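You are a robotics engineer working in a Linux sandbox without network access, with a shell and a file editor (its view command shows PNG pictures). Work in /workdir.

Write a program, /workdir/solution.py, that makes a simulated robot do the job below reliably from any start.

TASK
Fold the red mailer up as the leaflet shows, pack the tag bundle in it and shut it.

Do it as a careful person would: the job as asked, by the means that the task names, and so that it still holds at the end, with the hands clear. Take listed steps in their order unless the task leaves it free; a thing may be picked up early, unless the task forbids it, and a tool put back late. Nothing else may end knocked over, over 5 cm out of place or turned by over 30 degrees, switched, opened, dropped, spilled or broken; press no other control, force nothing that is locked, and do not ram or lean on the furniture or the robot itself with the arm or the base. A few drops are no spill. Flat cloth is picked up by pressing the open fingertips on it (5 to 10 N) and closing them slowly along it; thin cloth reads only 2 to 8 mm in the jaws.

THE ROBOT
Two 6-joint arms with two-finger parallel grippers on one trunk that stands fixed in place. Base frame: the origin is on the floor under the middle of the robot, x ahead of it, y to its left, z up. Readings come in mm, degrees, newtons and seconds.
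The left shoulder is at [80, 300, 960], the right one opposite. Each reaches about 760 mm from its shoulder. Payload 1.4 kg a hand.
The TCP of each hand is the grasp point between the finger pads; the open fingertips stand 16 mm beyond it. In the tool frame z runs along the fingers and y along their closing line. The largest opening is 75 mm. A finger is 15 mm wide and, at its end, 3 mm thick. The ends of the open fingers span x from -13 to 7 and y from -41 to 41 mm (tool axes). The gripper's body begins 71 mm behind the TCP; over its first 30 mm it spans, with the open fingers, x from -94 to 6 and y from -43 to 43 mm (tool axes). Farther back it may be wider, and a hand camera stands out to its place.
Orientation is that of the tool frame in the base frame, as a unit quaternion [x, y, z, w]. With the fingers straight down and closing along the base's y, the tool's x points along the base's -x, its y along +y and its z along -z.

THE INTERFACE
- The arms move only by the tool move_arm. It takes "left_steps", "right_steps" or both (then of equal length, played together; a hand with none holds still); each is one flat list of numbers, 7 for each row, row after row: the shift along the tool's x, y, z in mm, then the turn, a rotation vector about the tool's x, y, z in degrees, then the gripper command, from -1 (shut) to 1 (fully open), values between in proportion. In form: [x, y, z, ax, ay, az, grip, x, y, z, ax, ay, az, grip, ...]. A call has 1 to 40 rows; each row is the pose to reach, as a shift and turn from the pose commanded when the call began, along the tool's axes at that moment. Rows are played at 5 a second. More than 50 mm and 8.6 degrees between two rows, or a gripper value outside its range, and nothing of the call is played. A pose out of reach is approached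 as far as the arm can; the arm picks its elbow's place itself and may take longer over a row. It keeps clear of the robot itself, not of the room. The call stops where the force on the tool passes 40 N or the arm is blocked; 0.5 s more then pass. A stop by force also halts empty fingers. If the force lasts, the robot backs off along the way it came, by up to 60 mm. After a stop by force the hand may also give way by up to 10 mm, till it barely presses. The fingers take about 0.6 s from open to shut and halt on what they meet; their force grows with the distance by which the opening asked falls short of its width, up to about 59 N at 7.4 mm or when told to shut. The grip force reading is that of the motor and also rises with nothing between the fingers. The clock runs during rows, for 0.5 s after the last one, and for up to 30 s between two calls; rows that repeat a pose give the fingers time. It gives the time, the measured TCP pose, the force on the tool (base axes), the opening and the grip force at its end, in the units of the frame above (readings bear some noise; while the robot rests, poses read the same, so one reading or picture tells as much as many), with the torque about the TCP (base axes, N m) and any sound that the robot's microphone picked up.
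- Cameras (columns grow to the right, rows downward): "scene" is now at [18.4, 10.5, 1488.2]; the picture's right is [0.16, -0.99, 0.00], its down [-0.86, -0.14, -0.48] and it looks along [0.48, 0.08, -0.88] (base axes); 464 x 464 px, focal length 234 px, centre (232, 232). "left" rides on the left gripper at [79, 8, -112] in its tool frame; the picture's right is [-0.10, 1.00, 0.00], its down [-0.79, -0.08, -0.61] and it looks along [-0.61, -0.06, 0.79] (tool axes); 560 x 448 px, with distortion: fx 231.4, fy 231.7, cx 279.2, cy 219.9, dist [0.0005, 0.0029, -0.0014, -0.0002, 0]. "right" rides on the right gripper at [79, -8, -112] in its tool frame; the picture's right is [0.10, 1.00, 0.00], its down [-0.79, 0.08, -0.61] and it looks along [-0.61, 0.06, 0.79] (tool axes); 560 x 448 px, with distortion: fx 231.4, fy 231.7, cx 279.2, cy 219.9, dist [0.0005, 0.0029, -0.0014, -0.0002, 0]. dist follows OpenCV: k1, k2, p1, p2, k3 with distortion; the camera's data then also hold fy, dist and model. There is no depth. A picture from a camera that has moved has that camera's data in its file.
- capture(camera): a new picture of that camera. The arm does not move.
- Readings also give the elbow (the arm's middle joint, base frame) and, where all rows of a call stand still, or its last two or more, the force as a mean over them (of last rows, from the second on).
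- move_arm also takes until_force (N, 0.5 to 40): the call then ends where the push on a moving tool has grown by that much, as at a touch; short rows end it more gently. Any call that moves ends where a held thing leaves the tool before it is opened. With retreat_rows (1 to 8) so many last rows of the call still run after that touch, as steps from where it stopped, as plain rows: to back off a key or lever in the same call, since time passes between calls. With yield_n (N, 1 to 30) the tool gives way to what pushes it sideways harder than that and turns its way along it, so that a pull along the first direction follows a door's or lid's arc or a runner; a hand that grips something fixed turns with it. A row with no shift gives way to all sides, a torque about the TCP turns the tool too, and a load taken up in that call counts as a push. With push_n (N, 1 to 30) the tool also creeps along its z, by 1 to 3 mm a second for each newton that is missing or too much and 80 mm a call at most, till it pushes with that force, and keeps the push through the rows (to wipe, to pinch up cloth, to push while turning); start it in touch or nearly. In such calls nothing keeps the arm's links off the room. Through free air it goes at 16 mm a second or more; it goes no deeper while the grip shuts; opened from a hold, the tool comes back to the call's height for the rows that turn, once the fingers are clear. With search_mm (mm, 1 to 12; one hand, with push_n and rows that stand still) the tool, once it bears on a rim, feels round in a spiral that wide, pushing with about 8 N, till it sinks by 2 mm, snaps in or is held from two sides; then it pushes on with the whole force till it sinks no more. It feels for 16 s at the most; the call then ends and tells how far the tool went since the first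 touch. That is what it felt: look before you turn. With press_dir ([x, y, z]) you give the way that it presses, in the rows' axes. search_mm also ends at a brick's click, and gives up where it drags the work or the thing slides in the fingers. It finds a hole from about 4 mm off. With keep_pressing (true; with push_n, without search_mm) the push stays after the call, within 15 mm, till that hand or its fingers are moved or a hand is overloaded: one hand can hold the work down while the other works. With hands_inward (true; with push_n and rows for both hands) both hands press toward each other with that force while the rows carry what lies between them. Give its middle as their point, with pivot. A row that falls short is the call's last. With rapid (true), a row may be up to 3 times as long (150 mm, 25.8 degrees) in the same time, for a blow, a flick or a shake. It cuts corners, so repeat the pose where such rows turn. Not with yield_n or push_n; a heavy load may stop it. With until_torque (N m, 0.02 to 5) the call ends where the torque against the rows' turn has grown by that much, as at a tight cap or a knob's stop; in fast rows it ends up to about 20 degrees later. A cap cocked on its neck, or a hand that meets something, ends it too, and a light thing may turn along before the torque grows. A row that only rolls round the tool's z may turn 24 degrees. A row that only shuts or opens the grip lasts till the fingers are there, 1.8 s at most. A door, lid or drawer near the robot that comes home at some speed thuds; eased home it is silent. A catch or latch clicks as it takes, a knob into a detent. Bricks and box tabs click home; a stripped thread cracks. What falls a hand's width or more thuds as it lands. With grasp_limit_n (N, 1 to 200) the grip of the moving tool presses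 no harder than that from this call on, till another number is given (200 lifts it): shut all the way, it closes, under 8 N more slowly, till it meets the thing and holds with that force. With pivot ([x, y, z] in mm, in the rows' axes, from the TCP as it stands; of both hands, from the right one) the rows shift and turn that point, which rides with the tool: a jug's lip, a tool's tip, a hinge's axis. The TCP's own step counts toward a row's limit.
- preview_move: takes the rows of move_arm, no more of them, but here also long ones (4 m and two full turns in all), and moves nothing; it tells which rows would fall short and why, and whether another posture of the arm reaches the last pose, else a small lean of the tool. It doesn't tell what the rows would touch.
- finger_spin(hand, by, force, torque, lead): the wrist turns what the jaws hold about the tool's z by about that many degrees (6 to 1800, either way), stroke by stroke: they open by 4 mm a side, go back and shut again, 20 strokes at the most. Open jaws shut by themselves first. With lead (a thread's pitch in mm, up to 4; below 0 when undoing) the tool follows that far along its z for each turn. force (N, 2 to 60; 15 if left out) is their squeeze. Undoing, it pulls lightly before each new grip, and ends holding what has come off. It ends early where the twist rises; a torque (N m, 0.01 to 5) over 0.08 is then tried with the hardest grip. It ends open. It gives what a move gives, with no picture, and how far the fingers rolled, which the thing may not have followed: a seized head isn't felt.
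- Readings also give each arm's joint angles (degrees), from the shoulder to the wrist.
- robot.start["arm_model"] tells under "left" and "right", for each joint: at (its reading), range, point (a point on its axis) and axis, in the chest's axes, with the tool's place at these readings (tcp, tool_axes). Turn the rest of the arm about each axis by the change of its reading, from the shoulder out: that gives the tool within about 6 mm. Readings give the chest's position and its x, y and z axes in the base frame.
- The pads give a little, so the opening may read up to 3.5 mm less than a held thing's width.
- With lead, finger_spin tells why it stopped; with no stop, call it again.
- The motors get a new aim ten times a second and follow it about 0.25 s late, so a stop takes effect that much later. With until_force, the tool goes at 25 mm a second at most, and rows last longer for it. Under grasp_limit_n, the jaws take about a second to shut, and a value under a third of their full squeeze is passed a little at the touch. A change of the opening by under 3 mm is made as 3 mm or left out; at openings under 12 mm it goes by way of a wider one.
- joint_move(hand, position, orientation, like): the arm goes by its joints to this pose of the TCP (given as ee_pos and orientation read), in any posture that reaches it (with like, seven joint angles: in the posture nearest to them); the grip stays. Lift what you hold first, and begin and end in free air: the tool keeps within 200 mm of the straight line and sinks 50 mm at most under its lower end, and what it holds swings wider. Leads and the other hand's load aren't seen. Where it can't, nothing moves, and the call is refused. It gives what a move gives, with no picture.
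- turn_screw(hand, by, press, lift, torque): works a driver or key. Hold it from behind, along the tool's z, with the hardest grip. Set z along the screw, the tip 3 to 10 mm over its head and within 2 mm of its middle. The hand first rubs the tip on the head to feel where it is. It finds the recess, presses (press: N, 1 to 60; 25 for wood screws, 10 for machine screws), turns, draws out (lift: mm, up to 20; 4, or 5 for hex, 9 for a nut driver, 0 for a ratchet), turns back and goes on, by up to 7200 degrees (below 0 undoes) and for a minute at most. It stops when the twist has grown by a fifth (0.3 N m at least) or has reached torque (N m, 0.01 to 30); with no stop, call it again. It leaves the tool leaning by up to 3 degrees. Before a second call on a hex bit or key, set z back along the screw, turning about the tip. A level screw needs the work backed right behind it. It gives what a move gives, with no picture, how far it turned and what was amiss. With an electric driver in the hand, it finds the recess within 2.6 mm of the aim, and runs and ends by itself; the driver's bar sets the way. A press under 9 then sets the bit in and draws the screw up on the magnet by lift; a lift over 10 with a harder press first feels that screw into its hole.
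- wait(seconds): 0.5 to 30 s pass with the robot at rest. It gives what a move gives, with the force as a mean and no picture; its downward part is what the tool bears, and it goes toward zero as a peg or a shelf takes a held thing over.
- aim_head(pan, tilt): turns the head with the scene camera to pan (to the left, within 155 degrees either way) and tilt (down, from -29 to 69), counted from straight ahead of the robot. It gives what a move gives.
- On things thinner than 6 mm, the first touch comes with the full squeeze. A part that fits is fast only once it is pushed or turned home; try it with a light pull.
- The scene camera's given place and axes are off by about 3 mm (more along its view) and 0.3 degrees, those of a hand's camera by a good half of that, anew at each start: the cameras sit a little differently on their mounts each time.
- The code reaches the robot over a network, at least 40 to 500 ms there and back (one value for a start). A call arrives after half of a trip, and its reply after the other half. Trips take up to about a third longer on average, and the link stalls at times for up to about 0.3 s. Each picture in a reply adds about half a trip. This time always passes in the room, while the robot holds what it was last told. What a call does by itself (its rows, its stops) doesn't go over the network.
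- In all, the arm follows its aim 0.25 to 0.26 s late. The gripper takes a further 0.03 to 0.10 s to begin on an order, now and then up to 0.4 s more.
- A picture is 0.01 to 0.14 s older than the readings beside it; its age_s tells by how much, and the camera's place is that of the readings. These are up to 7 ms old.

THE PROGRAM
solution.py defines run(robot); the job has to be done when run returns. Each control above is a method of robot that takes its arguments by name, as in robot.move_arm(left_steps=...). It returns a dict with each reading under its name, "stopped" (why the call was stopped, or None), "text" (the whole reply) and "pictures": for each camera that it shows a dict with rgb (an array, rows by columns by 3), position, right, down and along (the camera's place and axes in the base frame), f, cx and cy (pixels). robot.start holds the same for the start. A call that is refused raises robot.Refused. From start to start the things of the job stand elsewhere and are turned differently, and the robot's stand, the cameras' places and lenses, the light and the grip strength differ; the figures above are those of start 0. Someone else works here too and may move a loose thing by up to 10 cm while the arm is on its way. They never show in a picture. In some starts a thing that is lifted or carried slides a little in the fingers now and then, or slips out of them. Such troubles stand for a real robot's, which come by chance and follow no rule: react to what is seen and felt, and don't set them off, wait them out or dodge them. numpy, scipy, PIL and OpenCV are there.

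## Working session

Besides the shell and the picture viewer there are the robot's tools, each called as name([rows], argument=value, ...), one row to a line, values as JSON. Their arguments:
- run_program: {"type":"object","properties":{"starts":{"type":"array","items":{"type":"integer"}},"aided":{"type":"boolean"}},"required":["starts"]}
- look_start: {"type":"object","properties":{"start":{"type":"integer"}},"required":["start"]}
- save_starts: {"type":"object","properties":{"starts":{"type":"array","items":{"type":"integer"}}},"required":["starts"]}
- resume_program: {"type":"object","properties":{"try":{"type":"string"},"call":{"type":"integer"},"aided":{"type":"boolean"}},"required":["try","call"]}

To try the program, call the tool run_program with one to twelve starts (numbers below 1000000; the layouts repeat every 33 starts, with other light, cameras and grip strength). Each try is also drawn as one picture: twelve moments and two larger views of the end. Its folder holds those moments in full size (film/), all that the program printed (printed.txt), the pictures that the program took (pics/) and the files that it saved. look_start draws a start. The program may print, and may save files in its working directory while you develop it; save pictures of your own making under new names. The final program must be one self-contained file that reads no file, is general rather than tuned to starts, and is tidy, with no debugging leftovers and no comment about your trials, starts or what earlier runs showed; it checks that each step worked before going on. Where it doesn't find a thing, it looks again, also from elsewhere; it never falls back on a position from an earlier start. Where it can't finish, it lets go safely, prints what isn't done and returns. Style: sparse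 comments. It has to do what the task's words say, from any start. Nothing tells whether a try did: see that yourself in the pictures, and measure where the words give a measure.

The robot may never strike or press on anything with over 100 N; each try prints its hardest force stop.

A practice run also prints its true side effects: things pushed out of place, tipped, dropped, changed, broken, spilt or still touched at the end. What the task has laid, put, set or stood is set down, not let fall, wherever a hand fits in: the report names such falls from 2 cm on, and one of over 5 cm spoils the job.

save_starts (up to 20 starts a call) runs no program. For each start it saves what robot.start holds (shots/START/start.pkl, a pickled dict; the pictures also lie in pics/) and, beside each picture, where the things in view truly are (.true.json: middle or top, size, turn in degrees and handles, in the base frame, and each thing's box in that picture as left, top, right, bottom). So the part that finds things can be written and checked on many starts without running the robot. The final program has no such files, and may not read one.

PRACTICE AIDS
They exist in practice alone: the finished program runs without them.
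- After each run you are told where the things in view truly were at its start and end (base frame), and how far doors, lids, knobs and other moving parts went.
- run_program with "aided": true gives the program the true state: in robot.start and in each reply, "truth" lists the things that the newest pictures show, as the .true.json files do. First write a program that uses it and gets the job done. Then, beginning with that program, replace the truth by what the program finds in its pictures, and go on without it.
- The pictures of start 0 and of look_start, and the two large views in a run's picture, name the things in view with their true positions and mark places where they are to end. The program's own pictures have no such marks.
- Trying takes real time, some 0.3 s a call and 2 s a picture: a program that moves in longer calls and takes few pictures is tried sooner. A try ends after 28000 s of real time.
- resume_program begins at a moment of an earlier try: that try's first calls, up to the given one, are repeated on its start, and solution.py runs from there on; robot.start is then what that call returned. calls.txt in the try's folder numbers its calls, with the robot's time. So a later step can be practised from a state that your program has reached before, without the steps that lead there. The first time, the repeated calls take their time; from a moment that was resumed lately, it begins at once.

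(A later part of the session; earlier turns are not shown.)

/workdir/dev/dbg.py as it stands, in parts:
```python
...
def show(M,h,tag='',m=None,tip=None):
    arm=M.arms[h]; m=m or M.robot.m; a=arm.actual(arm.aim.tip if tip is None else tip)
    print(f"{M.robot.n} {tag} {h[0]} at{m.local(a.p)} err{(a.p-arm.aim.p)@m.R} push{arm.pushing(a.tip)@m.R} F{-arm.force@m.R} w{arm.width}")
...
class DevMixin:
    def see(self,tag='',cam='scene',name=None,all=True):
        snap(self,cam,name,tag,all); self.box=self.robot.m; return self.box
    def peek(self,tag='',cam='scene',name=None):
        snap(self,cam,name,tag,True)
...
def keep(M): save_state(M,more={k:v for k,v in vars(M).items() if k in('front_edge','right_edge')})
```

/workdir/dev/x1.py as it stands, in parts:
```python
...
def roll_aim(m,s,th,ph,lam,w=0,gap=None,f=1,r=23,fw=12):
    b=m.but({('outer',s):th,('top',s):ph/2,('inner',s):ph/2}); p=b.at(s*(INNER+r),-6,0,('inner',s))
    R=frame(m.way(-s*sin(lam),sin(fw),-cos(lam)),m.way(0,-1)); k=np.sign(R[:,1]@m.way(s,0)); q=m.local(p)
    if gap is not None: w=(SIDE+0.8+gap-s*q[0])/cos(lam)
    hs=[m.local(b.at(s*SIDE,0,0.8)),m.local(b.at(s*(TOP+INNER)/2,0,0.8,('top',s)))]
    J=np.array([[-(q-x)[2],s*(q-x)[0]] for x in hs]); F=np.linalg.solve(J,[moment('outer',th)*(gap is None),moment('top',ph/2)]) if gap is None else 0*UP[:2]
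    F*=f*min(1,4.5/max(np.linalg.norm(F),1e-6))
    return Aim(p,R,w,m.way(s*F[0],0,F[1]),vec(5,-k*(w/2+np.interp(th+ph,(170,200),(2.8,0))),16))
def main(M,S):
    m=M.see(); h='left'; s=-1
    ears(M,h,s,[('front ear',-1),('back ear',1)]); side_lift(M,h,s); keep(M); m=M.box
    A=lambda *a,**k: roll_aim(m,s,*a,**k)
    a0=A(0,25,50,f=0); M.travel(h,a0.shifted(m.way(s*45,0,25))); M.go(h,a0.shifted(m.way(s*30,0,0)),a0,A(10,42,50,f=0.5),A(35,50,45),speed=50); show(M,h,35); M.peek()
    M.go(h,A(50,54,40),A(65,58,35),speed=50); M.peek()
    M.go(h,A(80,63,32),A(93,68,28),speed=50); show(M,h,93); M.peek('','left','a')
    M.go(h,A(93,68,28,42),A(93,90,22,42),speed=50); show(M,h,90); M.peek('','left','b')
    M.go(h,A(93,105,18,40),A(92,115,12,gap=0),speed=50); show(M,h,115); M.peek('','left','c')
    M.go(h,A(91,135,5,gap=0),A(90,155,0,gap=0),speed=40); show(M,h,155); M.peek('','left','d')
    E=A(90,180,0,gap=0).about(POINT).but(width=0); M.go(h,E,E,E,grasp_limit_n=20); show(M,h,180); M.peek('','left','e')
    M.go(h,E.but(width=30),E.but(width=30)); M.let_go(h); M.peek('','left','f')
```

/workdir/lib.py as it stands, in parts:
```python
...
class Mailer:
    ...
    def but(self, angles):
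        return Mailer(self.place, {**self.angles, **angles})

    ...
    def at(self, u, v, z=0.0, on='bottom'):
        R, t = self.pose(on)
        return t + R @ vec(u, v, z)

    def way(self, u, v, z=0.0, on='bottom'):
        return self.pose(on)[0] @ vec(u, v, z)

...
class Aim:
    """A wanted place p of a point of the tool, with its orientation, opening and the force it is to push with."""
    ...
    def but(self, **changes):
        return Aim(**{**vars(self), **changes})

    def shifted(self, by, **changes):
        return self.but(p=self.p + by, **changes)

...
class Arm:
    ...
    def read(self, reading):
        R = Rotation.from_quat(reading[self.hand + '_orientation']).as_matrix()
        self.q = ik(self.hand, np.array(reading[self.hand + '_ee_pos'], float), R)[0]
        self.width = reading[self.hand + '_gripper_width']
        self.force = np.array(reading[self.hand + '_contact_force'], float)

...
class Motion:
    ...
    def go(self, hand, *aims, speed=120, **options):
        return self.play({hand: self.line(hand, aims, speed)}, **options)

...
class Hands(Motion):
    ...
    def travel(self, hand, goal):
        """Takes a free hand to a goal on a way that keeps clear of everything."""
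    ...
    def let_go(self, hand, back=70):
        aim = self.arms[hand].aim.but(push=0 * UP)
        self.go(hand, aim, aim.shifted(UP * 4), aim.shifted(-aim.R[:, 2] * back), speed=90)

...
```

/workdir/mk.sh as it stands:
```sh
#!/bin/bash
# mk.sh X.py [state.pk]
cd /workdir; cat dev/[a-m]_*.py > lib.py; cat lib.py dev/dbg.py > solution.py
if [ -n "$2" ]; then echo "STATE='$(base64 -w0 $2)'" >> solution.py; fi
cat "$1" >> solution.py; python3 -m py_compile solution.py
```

```bash
cd /workdir; ./o; python3 sheet.py last '*.pkl' '0*' -c 3 -r 100,100,460,400 -s 1.3
```

```text
runs/031_start11
      [314.6 102.3 -93.5]  front=71 Lbe=-1 back=65 lid=-19 Rbe=-1
     front ear [314.6 102.4 -93.5]  Lfe=60 front=64 Lbe=-1 back=65 lid=-19 Rbe=-1
     back ear [314.4 102.5 -93.5]  Lfe=60 front=64 Lbe=59 back=60 lid=-19 Rbe=-1
16 edge l at[-181.4  -20.3    0.6] err[-3.4  1.7  0.4] push[ 4.8 -0.1 -1.6] F[ 3.8 -3.6 -8.4] w40.3
17 up l at[-139.1  -19.6   41.5] err[ 3.3  2.4 -4.3] push[-0.9  0.3 10.2] F[ 0.4 -3.3  2.1] w40.0
      [314.4 102.5 -93.5]  Lfe=60 Lt=1 Li=1 front=64 Lbe=59 back=60 lid=-19 Rbe=-1
     rest [314.4 102.5 -93.5]  Lfe=60 Lt=1 Li=1 front=64 Lbe=59 back=60 lid=-19 Rbe=-1
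23 edge l at[-182.7  -20.2    0.5] err[-4.8  1.8  0.3] push[ 5.4 -0.4 -1.6] F[ 5.  -3.3 -6.4] w40.3
24 up l at[-146.5  -20.6   43.6] err[-4.1  1.5 -2.2] push[2.3 0.1 4.2] F[ 1.5 -3.5  0.9] w40.0
      [314.4 102.5 -93.5]  Lfe=60 Lt=45 Li=25 front=64 Lbe=59 back=60 lid=-19 Rbe=-1
     rest [314.4 102.6 -93.5]  Lfe=60 Lt=18 Li=8 front=64 Lbe=59 back=60 lid=-19 Rbe=-1
STATE 27
29 35 l at[-124.2   -5.9   52.2] err[ 0.3  0.2 -2.5] push[-5.1 -0.5  5.3] F[ 2.5 -1.8  2.6] w0.0
      [314.4 102.6 -93.5]  Lfe=60 Lt=34 Lo=32 Li=16 front=64 Lbe=59 back=60 lid=-19 Rbe=-1
      [314.5 102.6 -93.5]  Lfe=78 Lt=33 Lo=68 Li=15 front=62 Lbe=76 back=58 lid=-19 Rbe=-1
33 93 l at[-52.8  -7.6  59. ] err[ 1.2 -1.5 -0.8] push[-1.8 -0.5  1.2] F[ 1.4  2.6 -2.2] w0.0
      [314.5 102.5 -93.5]  Lfe=106 Lt=44 Lo=98 Li=19 front=62 Lbe=104 back=58 lid=-19 Rbe=-1
35 90 l at[-29.4  -6.9  65.7] err[22.4 -0.9 15.2] push[ -6.5   0.9 -10.3] F[-3.3 -0.3 -8.2] w41.0
      [314.5 102.6 -93.5]  Lfe=87 Lt=61 Lo=87 Li=82 front=62 Lbe=87 back=59 lid=-19 Rbe=-1
37 115 l at[-40.   -6.2  45.5] err[14.1 -0.1  5. ] push[-5.3  0.4 -3.5] F[-0.2  4.2 -4.8] w27.4
      [314.4 102.6 -93.4]  Lfe=88 Lt=71 Lo=88 Li=84 front=62 Lbe=88 back=59 lid=-19 Rbe=-1
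39 155 l at[-51.8  -4.3  31.4] err[13.9  1.7  3. ] push[-4.2  1.  -6.8] F[-3.8 -2.1 -3.2] w15.5
      [314.5 102.5 -93.4]  Lfe=88 Lt=70 Lo=89 Li=97 front=62 Lbe=89 back=60 lid=-19 Rbe=-1
41 180 l at[-68.9   1.5  26.1] err[9.5 2.5 0.3] push[-3.6 -0.   2.9] F[-2.5  0.3 -3.3] w0.0
      [314.5 102.5 -93.4]  Lfe=89 Lt=70 Lo=89 Li=99 front=62 Lbe=89 back=60 lid=-19 Rbe=-1
      [315.1 105.6 -94.8]  Lfe=63 Lt=38 Lo=46 Li=54 front=62 Lbe=62 back=60 lid=-19 Rbe=-1
```

```bash
cd /workdir; python3 sheet.py last '0*' -c 3 -r 100,100,460,400 -s 1.3
```

```text
(no output)
```

View /workdir/v/a.png

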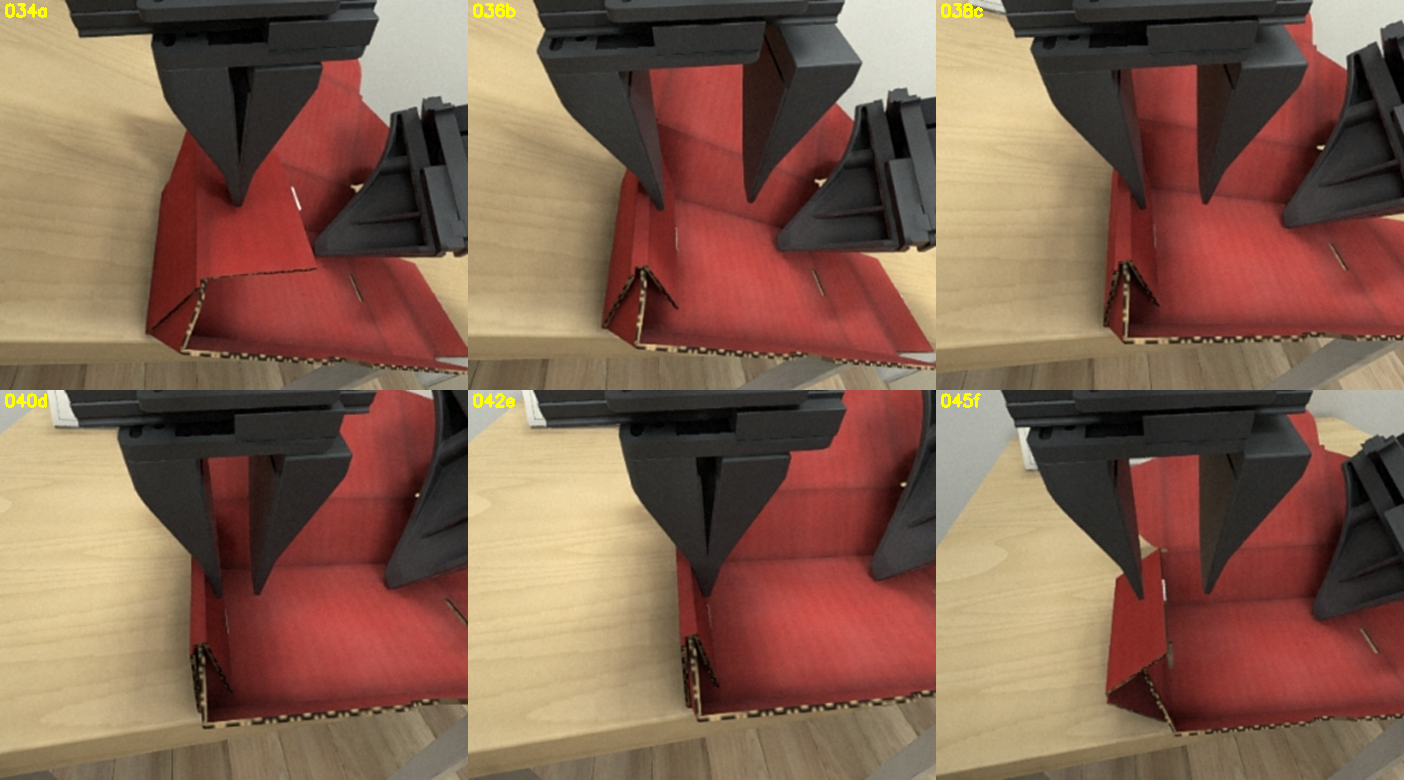

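```bash
cd /workdir; python3 - <<'E'
s=open('dev/x1.py').read(); s=s[:s.index('def main')]; open('dev/ops.py','w').write(s)
E
cat dev/ops.py > dev/x1.py; cat >> dev/x1.py <<'E'
def main(M,S):
    m=M.see(); h='left'; s=-1
    A=lambda *a,**k: roll_aim(m,s,*a,**k)
    a0=A(0,25,50,f=0); M.travel(h,a0.shifted(m.way(s*45,0,25))); M.go(h,a0.shifted(m.way(s*30,0,0)),a0,A(10,42,50,f=0.5),A(35,50,45),A(50,54,35),A(65,58,22),A(80,63,10),A(90,66,0),speed=50); show(M,h,90); M.peek()
    M.go(h,A(90,66,0,42),A(90,90,0,42),speed=50); show(M,h,90); M.peek('','left','b')
    M.go(h,A(90,105,0,38),A(90,120,0,gap=2),speed=50); show(M,h,120); M.peek('','left','c')
    M.go(h,A(90,135,0,gap=0),A(90,150,0,gap=0),speed=40); show(M,h,150); M.peek('','left','d')
    E=Aim(m.at(s*77.6,-6,17),A(90,150,0).R,0); M.go(h,E,E,E,E,grasp_limit_n=20); show(M,h,180); M.peek('','left','e'); keep(M)
    for du,dz in ((0,-6),(4,0),(-4,0)):
        M.go(h,E.but(push=m.way(s*du,0,dz))); show(M,h,(du,dz)); M.peek()
    M.go(h,E,E.but(width=30),E.but(width=30)); M.let_go(h); M.peek('','left','f'); keep(M)
E
./mk.sh dev/x1.py runs/031_start11/state27.pk
```

```text
(no output)
```

resume_program(try="031_start11", call=149, aided=true)

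```text
start 11: the program ran to its end; ended at 283 s after 21 calls; force stops 6, the hardest at 63 N; side effects: none; picture: runs/032_start11/film.png
truly, at the start (base frame, mm): red mailer middle [410.0, -9.0, 741.0], turned -77.0 degrees; tag bundle middle [531.0, -178.0, 751.0], turned 91.0 degrees; red mailer inside top [414.0, -8.0, 742.0], turned -77.0 degrees; red mailer left front ear middle [323.0, 72.0, 741.0], turned to -0.0 degrees (shut 90.0, open 0.0); red mailer left wall top middle [382.0, 118.0, 741.0], turned to -0.0 degrees (shut 90.0, open 0.0); red mailer left outer wall middle [388.0, 93.0, 741.0], turned to -0.0 degrees (shut 90.0, open 0.0); red mailer left inner wall middle [376.0, 143.0, 741.0], turned to 0.0 degrees (shut 90.0, open 0.0); red mailer front wall middle [343.0, -24.0, 741.0], turned to 0.0 degrees (shut 90.0, open 0.0); red mailer left back ear middle [455.0, 101.0, 741.0], turned to 0.0 degrees (shut 90.0, open 0.0); red mailer back wall middle [478.0, 6.0, 741.0], turned to -0.0 degrees (shut 90.0, open 0.0); red mailer left lid wing middle [527.0, 109.0, 741.0], turned to 0.0 degrees (shut 90.0, open 0.0); red mailer right front ear middle [365.0, -119.0, 741.0], turned to -0.0 degrees (shut 90.0, open 0.0); red mailer lid middle [545.0, 21.0, 741.0], turned to -0.0 degrees (shut 90.0, open 0.0); red mailer right outer wall middle [433.0, -111.0, 741.0], turned to -0.0 degrees (shut 90.0, open 0.0); red mailer right back ear middle [498.0, -90.0, 741.0], turned to 0.0 degrees (shut 90.0, open 0.0); red mailer right wall top middle [439.0, -136.0, 741.0], turned to -0.0 degrees (shut 90.0, open 0.0)
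truly, at the end (base frame, mm): red mailer middle [311.0, 97.0, 741.0], turned -91.0 degrees; tag bundle middle [533.0, -178.0, 751.0], turned 90.0 degrees; red mailer inside top [315.0, 97.0, 742.0], turned -91.0 degrees; red mailer back wall middle [369.0, 96.0, 761.0], turned to 59.1 degrees (shut 90.0, open 0.0); red mailer right back ear middle [366.0, -2.0, 759.0], turned to -1.0 degrees (shut 90.0, open 0.0); red mailer right outer wall middle [309.0, -7.0, 741.0], turned to 0.0 degrees (shut 90.0, open 0.0); red mailer left inner wall middle [313.0, 190.0, 789.0], turned to 70.6 degrees (shut 90.0, open 0.0); red mailer right wall top middle [308.0, -33.0, 741.0], turned to 0.2 degrees (shut 90.0, open 0.0); red mailer front wall middle [254.0, 99.0, 761.0], turned to 61.6 degrees (shut 90.0, open 0.0); red mailer left wall top middle [314.0, 210.0, 778.0], turned to 38.8 degrees (shut 90.0, open 0.0); red mailer right front ear middle [252.0, 1.0, 760.0], turned to -0.9 degrees (shut 90.0, open 0.0); red mailer left front ear middle [272.0, 185.0, 768.0], turned to 63.3 degrees (shut 90.0, open 0.0); red mailer lid middle [416.0, 95.0, 810.0], turned to -18.9 degrees (shut 90.0, open 0.0); red mailer right lid wing middle [414.0, 5.0, 811.0], turned to 0.1 degrees (shut 90.0, open 0.0); red mailer left outer wall middle [314.0, 194.0, 758.0], turned to 47.0 degrees (shut 90.0, open 0.0); red mailer right inner wall middle [307.0, -58.0, 741.0], turned to -0.0 degrees (shut 90.0, open 0.0)
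truly, parts that move: red mailer left front ear turns from 90 (shut) to 0 (open) degrees: -0 at the start, -0.9 to 120.3 on the way, 63.3 at the end; red mailer left wall top turns from 90 (shut) to 0 (open) degrees: -0 at the start, -0 to 75.4 on the way, 38.8 at the end; red mailer left outer wall turns from 90 (shut) to 0 (open) degrees: -0 at the start, -0 to 94.9 on the way, 47 at the end; red mailer left inner wall turns from 90 (shut) to 0 (open) degrees: 0 at the start, 0 to 126.4 on the way, 70.6 at the end; red mailer front wall turns from 90 (shut) to 0 (open) degrees: 0 at the start, 0 to 71 on the way, 61.6 at the end; red mailer left back ear turns from 90 (shut) to 0 (open) degrees: 0 at the start, -1 to 118.3 on the way, 90 at the end; red mailer back wall turns from 90 (shut) to 0 (open) degrees: -0 at the start, -0 to 65.4 on the way, 59.1 at the end; red mailer left lid wing turns from 90 (shut) to 0 (open) degrees: 0 at the start, 0 to 0.1 on the way, 0.1 at the end
```

```bash
cd /workdir; ./o;  python3 sheet.py last '0*' -c 3 -r 100,100,460,400 -s 1.3
```

```text
runs/032_start11
      [314.4 102.6 -93.5]  Lfe=60 Lt=18 Li=8 front=64 Lbe=59 back=60 lid=-19 Rbe=-1
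3 90 l at[-56.5  -7.   60.6] err[ 1.1 -1.  -1.3] push[ 0.6 -1.  -0.2] F[ 2.3  3.6 -0.8] w0.0
      [314.4 102.5 -93.4]  Lfe=100 Lt=40 Lo=95 Li=18 front=62 Lbe=98 back=58 lid=-19 Rbe=-1
5 90 l at[-50.8  -7.1  52.1] err[ 3.7 -1.   0.1] push[-0.4  0.2 -1.7] F[ 0.6 -0.6 -2.3] w42.1
      [314.4 102.5 -93.5]  Lfe=89 Lt=67 Lo=88 Li=23 front=62 Lbe=90 back=58 lid=-19 Rbe=-1
7 120 l at[-60.   -8.5  45.9] err[-3.6 -2.4  6.5] push[  5.1   2.6 -26.8] F[  2.1   3.5 -26.9] w27.4
      [314.5 102.6 -93.5]  Lfe=85 Lt=75 Lo=81 Li=33 front=62 Lbe=84 back=59 lid=-19 Rbe=-1
   ! 9 ['stops so far: 1, the hardest at 48 N', 'stopped in row 2 (left hand): the force on the tool passed its limit at 48 N (the readings are from after the stop); the commanded pose is now the measured one']
9 150 l at[-77.   -2.8  47.1] err[0. 0. 0.] push[0. 0. 0.] F[  0.4   1.2 -19.4] w18.4
      [314.4 102.5 -93.6]  Lfe=85 Lt=72 Lo=83 Li=41 front=62 Lbe=85 back=59 lid=-19 Rbe=-1
   ! 11 ['stops so far: 2, the hardest at 56 N', 'stopped in row 2 (left hand): the force on the tool passed its limit at 56 N (the readings are from after the stop); the commanded pose is now the measured one']
11 180 l at[-79.4  -2.3  47.4] err[0. 0. 0.] push[0. 0. 0.] F[ -0.2   1.7 -17.6] w14.0
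      [314.4 102.6 -93.6]  Lfe=86 Lt=68 Lo=83 Li=52 front=62 Lbe=86 back=59 lid=-19 Rbe=-1
STATE 12
   ! 13 ['stops so far: 3, the hardest at 56 N', 'stopped in row 2 (left hand): the force on the tool passed its limit at 56 N (the readings are from after the stop); the commanded pose is now the measured one']
13 (0, -6) l at[-80.4  -2.4  47.7] err[0. 0. 0.] push[0. 0. 0.] F[  0.2   3.1 -16.6] w10.4
      [314.4 102.6 -93.6]  Lfe=87 Lt=60 Lo=85 Li=71 front=62 Lbe=86 back=59 lid=-19 Rbe=-1
   ! 15 ['stops so far: 4, the hardest at 56 N', 'stopped in row 2 (left hand): the force on the tool passed its limit at 55 N (the readings are from after the stop); the commanded pose is now the measured one']
15 (4, 0) l at[-79.1  -2.2  48.1] err[0. 0. 0.] push[0. 0. 0.] F[  0.    2.8 -16. ] w4.0
      [314.4 102.7 -93.7]  Lfe=90 Lt=46 Lo=90 Li=126 front=62 Lbe=90 back=59 lid=-19 Rbe=-1
   ! 17 ['stops so far: 5, the hardest at 63 N', 'stopped in row 2 (left hand): the force on the tool passed its limit at 63 N (the readings are from after the stop); the commanded pose is now the measured one']
17 (-4, 0) l at[-77.8  -2.4  48.5] err[0. 0. 0.] push[0. 0. 0.] F[ -1.   -1.2 -15.8] w4.0
      [314.4 102.7 -93.7]  Lfe=90 Lt=46 Lo=90 Li=126 front=62 Lbe=90 back=59 lid=-19 Rbe=-1
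   ! 19 ['stops so far: 6, the hardest at 63 N', 'stopped in row 2 (left hand): the force on the tool passed its limit at 59 N (the readings are from after the stop); the commanded pose is now the measured one']
   ! 20 ['stops so far: 6, the hardest at 63 N']
      [311.1  97.1 -91.4]  Lfe=63 Lt=39 Lo=47 Li=71 front=62 Lbe=90 back=59 lid=-19 Rbe=-1
STATE 21
```

```bash
cd /workdir; cat dev/ops.py > dev/x1.py; cat >> dev/x1.py <<'E'
def main(M,S):
    m=M.see(); h='left'; s=-1
    A=lambda *a,**k: roll_aim(m,s,*a,**k)
    a0=A(0,25,50,f=0); M.travel(h,a0.shifted(m.way(s*45,0,25))); M.go(h,a0.shifted(m.way(s*30,0,0)),a0,A(10,42,50,f=0.5),A(35,50,45),A(50,54,35),A(65,58,22),A(80,63,10),A(90,66,0),speed=50)
    M.go(h,A(90,66,0,50),A(90,66,0,50),A(91,90,0,50),A(91,105,0,50),A(91,120,0,50),speed=50); show(M,h,120); M.peek('','left','c')
    M.go(h,A(91,135,0,45),A(90,145,0,40),speed=40); show(M,h,145); M.peek('','left','d')
    M.go(h,A(90,155,0,gap=1),speed=40); show(M,h,155); M.peek('','left','d')
    E=Aim(m.at(s*77.6,-6,17),A(90,150,0).R,0); M.go(h,E.but(width=14),E,E,E,E,grasp_limit_n=20); show(M,h,180); M.peek('','left','e'); keep(M)
    for du,dz in ((0,-6),(4,0),(-4,0)):
        M.go(h,E.but(push=m.way(s*du,0,dz))); show(M,h,(du,dz)); M.peek()
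    M.go(h,E,E.but(width=30),E.but(width=30)); M.let_go(h); M.peek('','left','f'); keep(M)
E
./mk.sh dev/x1.py runs/031_start11/state27.pk
```

```text
(no output)
```

resume_program(try="031_start11", call=149, aided=true)

```text
start 11: the program ran to its end; ended at 285 s after 20 calls; force stops 0; side effects: tag mailer is still touched; picture: runs/033_start11/film.png
truly, at the start (base frame, mm): red mailer middle [410.0, -9.0, 741.0], turned -77.0 degrees; tag bundle middle [531.0, -178.0, 751.0], turned 91.0 degrees; red mailer inside top [414.0, -8.0, 742.0], turned -77.0 degrees; red mailer left front ear middle [323.0, 72.0, 741.0], turned to -0.0 degrees (shut 90.0, open 0.0); red mailer left wall top middle [382.0, 118.0, 741.0], turned to -0.0 degrees (shut 90.0, open 0.0); red mailer left outer wall middle [388.0, 93.0, 741.0], turned to -0.0 degrees (shut 90.0, open 0.0); red mailer left inner wall middle [376.0, 143.0, 741.0], turned to 0.0 degrees (shut 90.0, open 0.0); red mailer front wall middle [343.0, -24.0, 741.0], turned to 0.0 degrees (shut 90.0, open 0.0); red mailer left back ear middle [455.0, 101.0, 741.0], turned to 0.0 degrees (shut 90.0, open 0.0); red mailer back wall middle [478.0, 6.0, 741.0], turned to -0.0 degrees (shut 90.0, open 0.0); red mailer left lid wing middle [527.0, 109.0, 741.0], turned to 0.0 degrees (shut 90.0, open 0.0); red mailer right front ear middle [365.0, -119.0, 741.0], turned to -0.0 degrees (shut 90.0, open 0.0); red mailer lid middle [545.0, 21.0, 741.0], turned to -0.0 degrees (shut 90.0, open 0.0); red mailer right outer wall middle [433.0, -111.0, 741.0], turned to -0.0 degrees (shut 90.0, open 0.0); red mailer right back ear middle [498.0, -90.0, 741.0], turned to 0.0 degrees (shut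 90.0, open 0.0); red mailer right wall top middle [439.0, -136.0, 741.0], turned to -0.0 degrees (shut 90.0, open 0.0)
truly, at the end (base frame, mm): red mailer middle [314.0, 103.0, 741.0], turned -94.0 degrees; tag bundle middle [533.0, -178.0, 751.0], turned 90.0 degrees; red mailer inside top [318.0, 102.0, 742.0], turned -94.0 degrees; red mailer left inner wall middle [320.0, 197.0, 792.0], turned to 62.2 degrees (shut 90.0, open 0.0); red mailer right outer wall middle [308.0, -2.0, 741.0], turned to 0.0 degrees (shut 90.0, open 0.0); red mailer right back ear middle [366.0, 1.0, 760.0], turned to -1.0 degrees (shut 90.0, open 0.0); red mailer back wall middle [372.0, 99.0, 761.0], turned to 60.0 degrees (shut 90.0, open 0.0); red mailer left front ear middle [279.0, 192.0, 768.0], turned to 62.7 degrees (shut 90.0, open 0.0); red mailer left wall top middle [321.0, 216.0, 777.0], turned to 39.3 degrees (shut 90.0, open 0.0); red mailer right wall top middle [306.0, -27.0, 741.0], turned to 0.2 degrees (shut 90.0, open 0.0); red mailer left outer wall middle [320.0, 200.0, 758.0], turned to 46.2 degrees (shut 90.0, open 0.0); red mailer right front ear middle [252.0, 8.0, 760.0], turned to -0.9 degrees (shut 90.0, open 0.0); red mailer front wall middle [258.0, 106.0, 761.0], turned to 61.7 degrees (shut 90.0, open 0.0); red mailer left back ear middle [362.0, 188.0, 768.0], turned to 61.6 degrees (shut 90.0, open 0.0); red mailer right inner wall middle [305.0, -53.0, 741.0], turned to 0.0 degrees (shut 90.0, open 0.0); red mailer right lid wing middle [413.0, 7.0, 812.0], turned to 0.1 degrees (shut 90.0, open 0.0)
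truly, parts that move: red mailer left front ear turns from 90 (shut) to 0 (open) degrees: -0 at the start, -0 to 99.6 on the way, 62.7 at the end; red mailer left wall top turns from 90 (shut) to 0 (open) degrees: -0 at the start, -0 to 76.3 on the way, 39.3 at the end; red mailer left outer wall turns from 90 (shut) to 0 (open) degrees: -0 at the start, -0 to 94.8 on the way, 46.2 at the end; red mailer left inner wall turns from 90 (shut) to 0 (open) degrees: 0 at the start, 0 to 108.9 on the way, 62.2 at the end; red mailer front wall turns from 90 (shut) to 0 (open) degrees: 0 at the start, 0 to 64.4 on the way, 61.7 at the end; red mailer left back ear turns from 90 (shut) to 0 (open) degrees: 0 at the start, 0 to 98.5 on the way, 61.6 at the end; red mailer back wall turns from 90 (shut) to 0 (open) degrees: -0 at the start, -0 to 60.5 on the way, 60 at the end; red mailer left lid wing turns from 90 (shut) to 0 (open) degrees: 0 at the start, 0 to 0 on the way, 0 at the end
```

```bash
cd /workdir; ./o;  python3 sheet.py last '0*' -c 3 -r 100,100,460,400 -s 1.3
```

```text
runs/033_start11
      [314.4 102.6 -93.5]  Lfe=60 Lt=18 Li=8 front=64 Lbe=59 back=60 lid=-19 Rbe=-1
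4 120 l at[-53.2  -6.7  39. ] err[ 2.5 -0.6  0.1] push[-0.3 -0.1 -4.8] F[-0.1 -0.4 -2.7] w50.0
      [314.5 102.6 -93.5]  Lfe=88 Lt=76 Lo=88 Li=42 front=62 Lbe=90 back=59 lid=-19 Rbe=-1
6 145 l at[-59.5  -6.8  31. ] err[ 2.9 -0.7  0.2] push[-0.7  0.4 -3.7] F[-0.2 -0.2 -2. ] w40.0
      [314.5 102.6 -93.5]  Lfe=88 Lt=73 Lo=87 Li=68 front=62 Lbe=88 back=59 lid=-19 Rbe=-1
8 155 l at[-65.3  -6.9  28.1] err[ 0.5 -0.9 -0.2] push[-0.3 -0.5 -1.5] F[ 2.3  2.3 -2.7] w16.9
      [314.4 102.6 -93.5]  Lfe=88 Lt=71 Lo=88 Li=86 front=62 Lbe=89 back=59 lid=-19 Rbe=-1
10 180 l at[-77.8  -3.3  17. ] err[-0.2  2.6 -0. ] push[ 0.  -1.3 -0.4] F[ 1.4  0.4 -1.4] w5.8
      [314.4 102.6 -93.4]  Lfe=90 Lt=72 Lo=90 Li=108 front=62 Lbe=90 back=60 lid=-19 Rbe=-1
STATE 11
12 (0, -6) l at[-77.3  -3.4  17. ] err[0.3 2.5 0. ] push[ 0.3 -0.9 -6. ] F[ 0.4 -2.9 -7. ] w5.8
      [314.4 102.6 -93.4]  Lfe=90 Lt=72 Lo=90 Li=108 front=62 Lbe=90 back=60 lid=-19 Rbe=-1
14 (4, 0) l at[-78.3  -2.8  17.1] err[-0.7  3.3  0.1] push[-3.9 -1.2 -0.1] F[-0.3  0.9 -0.5] w5.8
      [314.5 102.5 -93.5]  Lfe=89 Lt=72 Lo=89 Li=108 front=62 Lbe=89 back=60 lid=-19 Rbe=-1
16 (-4, 0) l at[-78.1  -4.6  17. ] err[-0.5  1.5 -0. ] push[ 4.  -0.7 -0.1] F[ 4.5  4.7 -0.4] w5.8
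      [314.5 102.5 -93.5]  Lfe=89 Lt=71 Lo=89 Li=109 front=62 Lbe=89 back=60 lid=-19 Rbe=-1
      [314.4 102.6 -93.5]  Lfe=63 Lt=39 Lo=46 Li=62 front=62 Lbe=62 back=60 lid=-19 Rbe=-1
STATE 20
```

```bash
cd /workdir && ls -la . dev runs | head -120
```

```text
.:
total 132
drwxr-xr-x  9 agent agent  4096 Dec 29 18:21 .
drwxr-xr-x 22 root  root   4096 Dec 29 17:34 ..
drwxr-xr-x  2 agent agent  4096 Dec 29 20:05 __pycache__
drwxr-xr-x  3 agent agent  4096 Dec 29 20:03 dev
-rw-r--r--  1 agent agent 31240 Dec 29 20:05 lib.py
-rwxr-xr-x  1 agent agent   245 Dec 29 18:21 mk.sh
-rwxr-xr-x  1 agent agent    79 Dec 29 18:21 o
drwxr-xr-x  2 agent agent  4096 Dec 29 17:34 pics
drwxr-xr-x 35 agent agent  4096 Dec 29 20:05 runs
-rw-r--r--  1 agent agent  1451 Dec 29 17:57 sheet.py
drwxr-xr-x 35 agent agent  4096 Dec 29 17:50 shots
-rw-r--r--  1 agent agent 43914 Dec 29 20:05 solution.py
drwxr-xr-x  3 agent agent  4096 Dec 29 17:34 start0
-rw-r--r--  1 agent agent   983 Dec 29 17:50 tab.py
drwxr-xr-x  2 agent agent  4096 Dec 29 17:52 v

dev:
total 112
drwxr-xr-x 3 agent agent 4096 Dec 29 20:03 .
drwxr-xr-x 9 agent agent 4096 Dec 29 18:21 ..
-rw-r--r-- 1 agent agent 4274 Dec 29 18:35 a_kin.py
-rw-r--r-- 1 agent agent 3382 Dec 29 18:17 b_model.py
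-rw-r--r-- 1 agent agent 4914 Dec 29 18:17 c_view.py
-rw-r--r-- 1 agent agent 7059 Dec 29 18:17 d_arm.py
-rw-r--r-- 1 agent agent 7282 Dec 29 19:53 dbg.py
-rw-r--r-- 1 agent agent 2879 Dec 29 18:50 e_room.py
-rw-r--r-- 1 agent agent 1488 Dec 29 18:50 edges.pk
-rw-r--r-- 1 agent agent 1259 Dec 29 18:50 edges.py
-rw-r--r-- 1 agent agent 8732 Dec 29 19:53 f_hands.py
-rw-r--r-- 1 agent agent 1608 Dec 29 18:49 fitb.py
-rw-r--r-- 1 agent agent 1854 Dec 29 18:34 fitc.py
-rw-r--r-- 1 agent agent 2996 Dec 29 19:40 layouts.pk
-rw-r--r-- 1 agent agent  562 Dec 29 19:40 layouts.py
-rw-r--r-- 1 agent agent  232 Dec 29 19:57 mom.py
-rw-r--r-- 1 agent agent 4069 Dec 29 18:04 mosaic.py
drwxr-xr-x 2 agent agent 4096 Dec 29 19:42 old
-rw-r--r-- 1 agent agent 2185 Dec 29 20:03 ops.py
-rw-r--r-- 1 agent agent 1032 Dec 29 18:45 ortho.py
-rw-r--r-- 1 agent agent  738 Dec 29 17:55 vis0.py
-rw-r--r-- 1 agent agent 3107 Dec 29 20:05 x1.py

runs:
total 140
drwxr-xr-x 35 agent agent 4096 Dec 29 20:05 .
drwxr-xr-x  9 agent agent 4096 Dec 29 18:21 ..
drwxr-xr-x  3 agent agent 4096 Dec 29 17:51 003_start2
drwxr-xr-x  4 agent agent 4096 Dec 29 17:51 004_start0
drwxr-xr-x  4 agent agent 4096 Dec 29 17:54 005_start0
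drwxr-xr-x  4 agent agent 4096 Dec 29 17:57 006_start11
drwxr-xr-x  4 agent agent 4096 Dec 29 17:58 007_start11
drwxr-xr-x  4 agent agent 4096 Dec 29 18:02 008_start11
drwxr-xr-x  4 agent agent 4096 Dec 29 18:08 009_start11
drwxr-xr-x  4 agent agent 4096 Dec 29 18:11 010_start11
drwxr-xr-x  4 agent agent 4096 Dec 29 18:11 010_start24
drwxr-xr-x  4 agent agent 4096 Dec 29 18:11 010_start3
drwxr-xr-x  4 agent agent 4096 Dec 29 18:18 011_start11
drwxr-xr-x  4 agent agent 4096 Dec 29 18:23 012_start11
drwxr-xr-x  3 agent agent 4096 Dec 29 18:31 013_start11
drwxr-xr-x  3 agent agent 4096 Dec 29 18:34 014_start11
drwxr-xr-x  4 agent agent 4096 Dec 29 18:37 015_start11
drwxr-xr-x  4 agent agent 4096 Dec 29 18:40 016_start11
drwxr-xr-x  4 agent agent 4096 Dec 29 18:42 017_start11
drwxr-xr-x  4 agent agent 4096 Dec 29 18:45 018_start11
drwxr-xr-x  4 agent agent 4096 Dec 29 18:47 019_start11
drwxr-xr-x  3 agent agent 4096 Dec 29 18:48 020_start11
drwxr-xr-x  4 agent agent 4096 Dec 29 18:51 021_start11
drwxr-xr-x  4 agent agent 4096 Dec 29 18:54 022_start11
drwxr-xr-x  4 agent agent 4096 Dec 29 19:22 023_start32
drwxr-xr-x  4 agent agent 4096 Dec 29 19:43 024_start11
drwxr-xr-x  4 agent agent 4096 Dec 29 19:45 025_start11
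drwxr-xr-x  4 agent agent 4096 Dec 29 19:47 026_start11
drwxr-xr-x  4 agent agent 4096 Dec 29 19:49 027_start11
drwxr-xr-x  4 agent agent 4096 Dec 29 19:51 028_start11
drwxr-xr-x  4 agent agent 4096 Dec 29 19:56 029_start11
drwxr-xr-x  4 agent agent 4096 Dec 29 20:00 030_start11
drwxr-xr-x  4 agent agent 4096 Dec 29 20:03 031_start11
drwxr-xr-x  4 agent agent 4096 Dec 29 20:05 032_start11
drwxr-xr-x  4 agent agent 4096 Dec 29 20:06 033_start11
```

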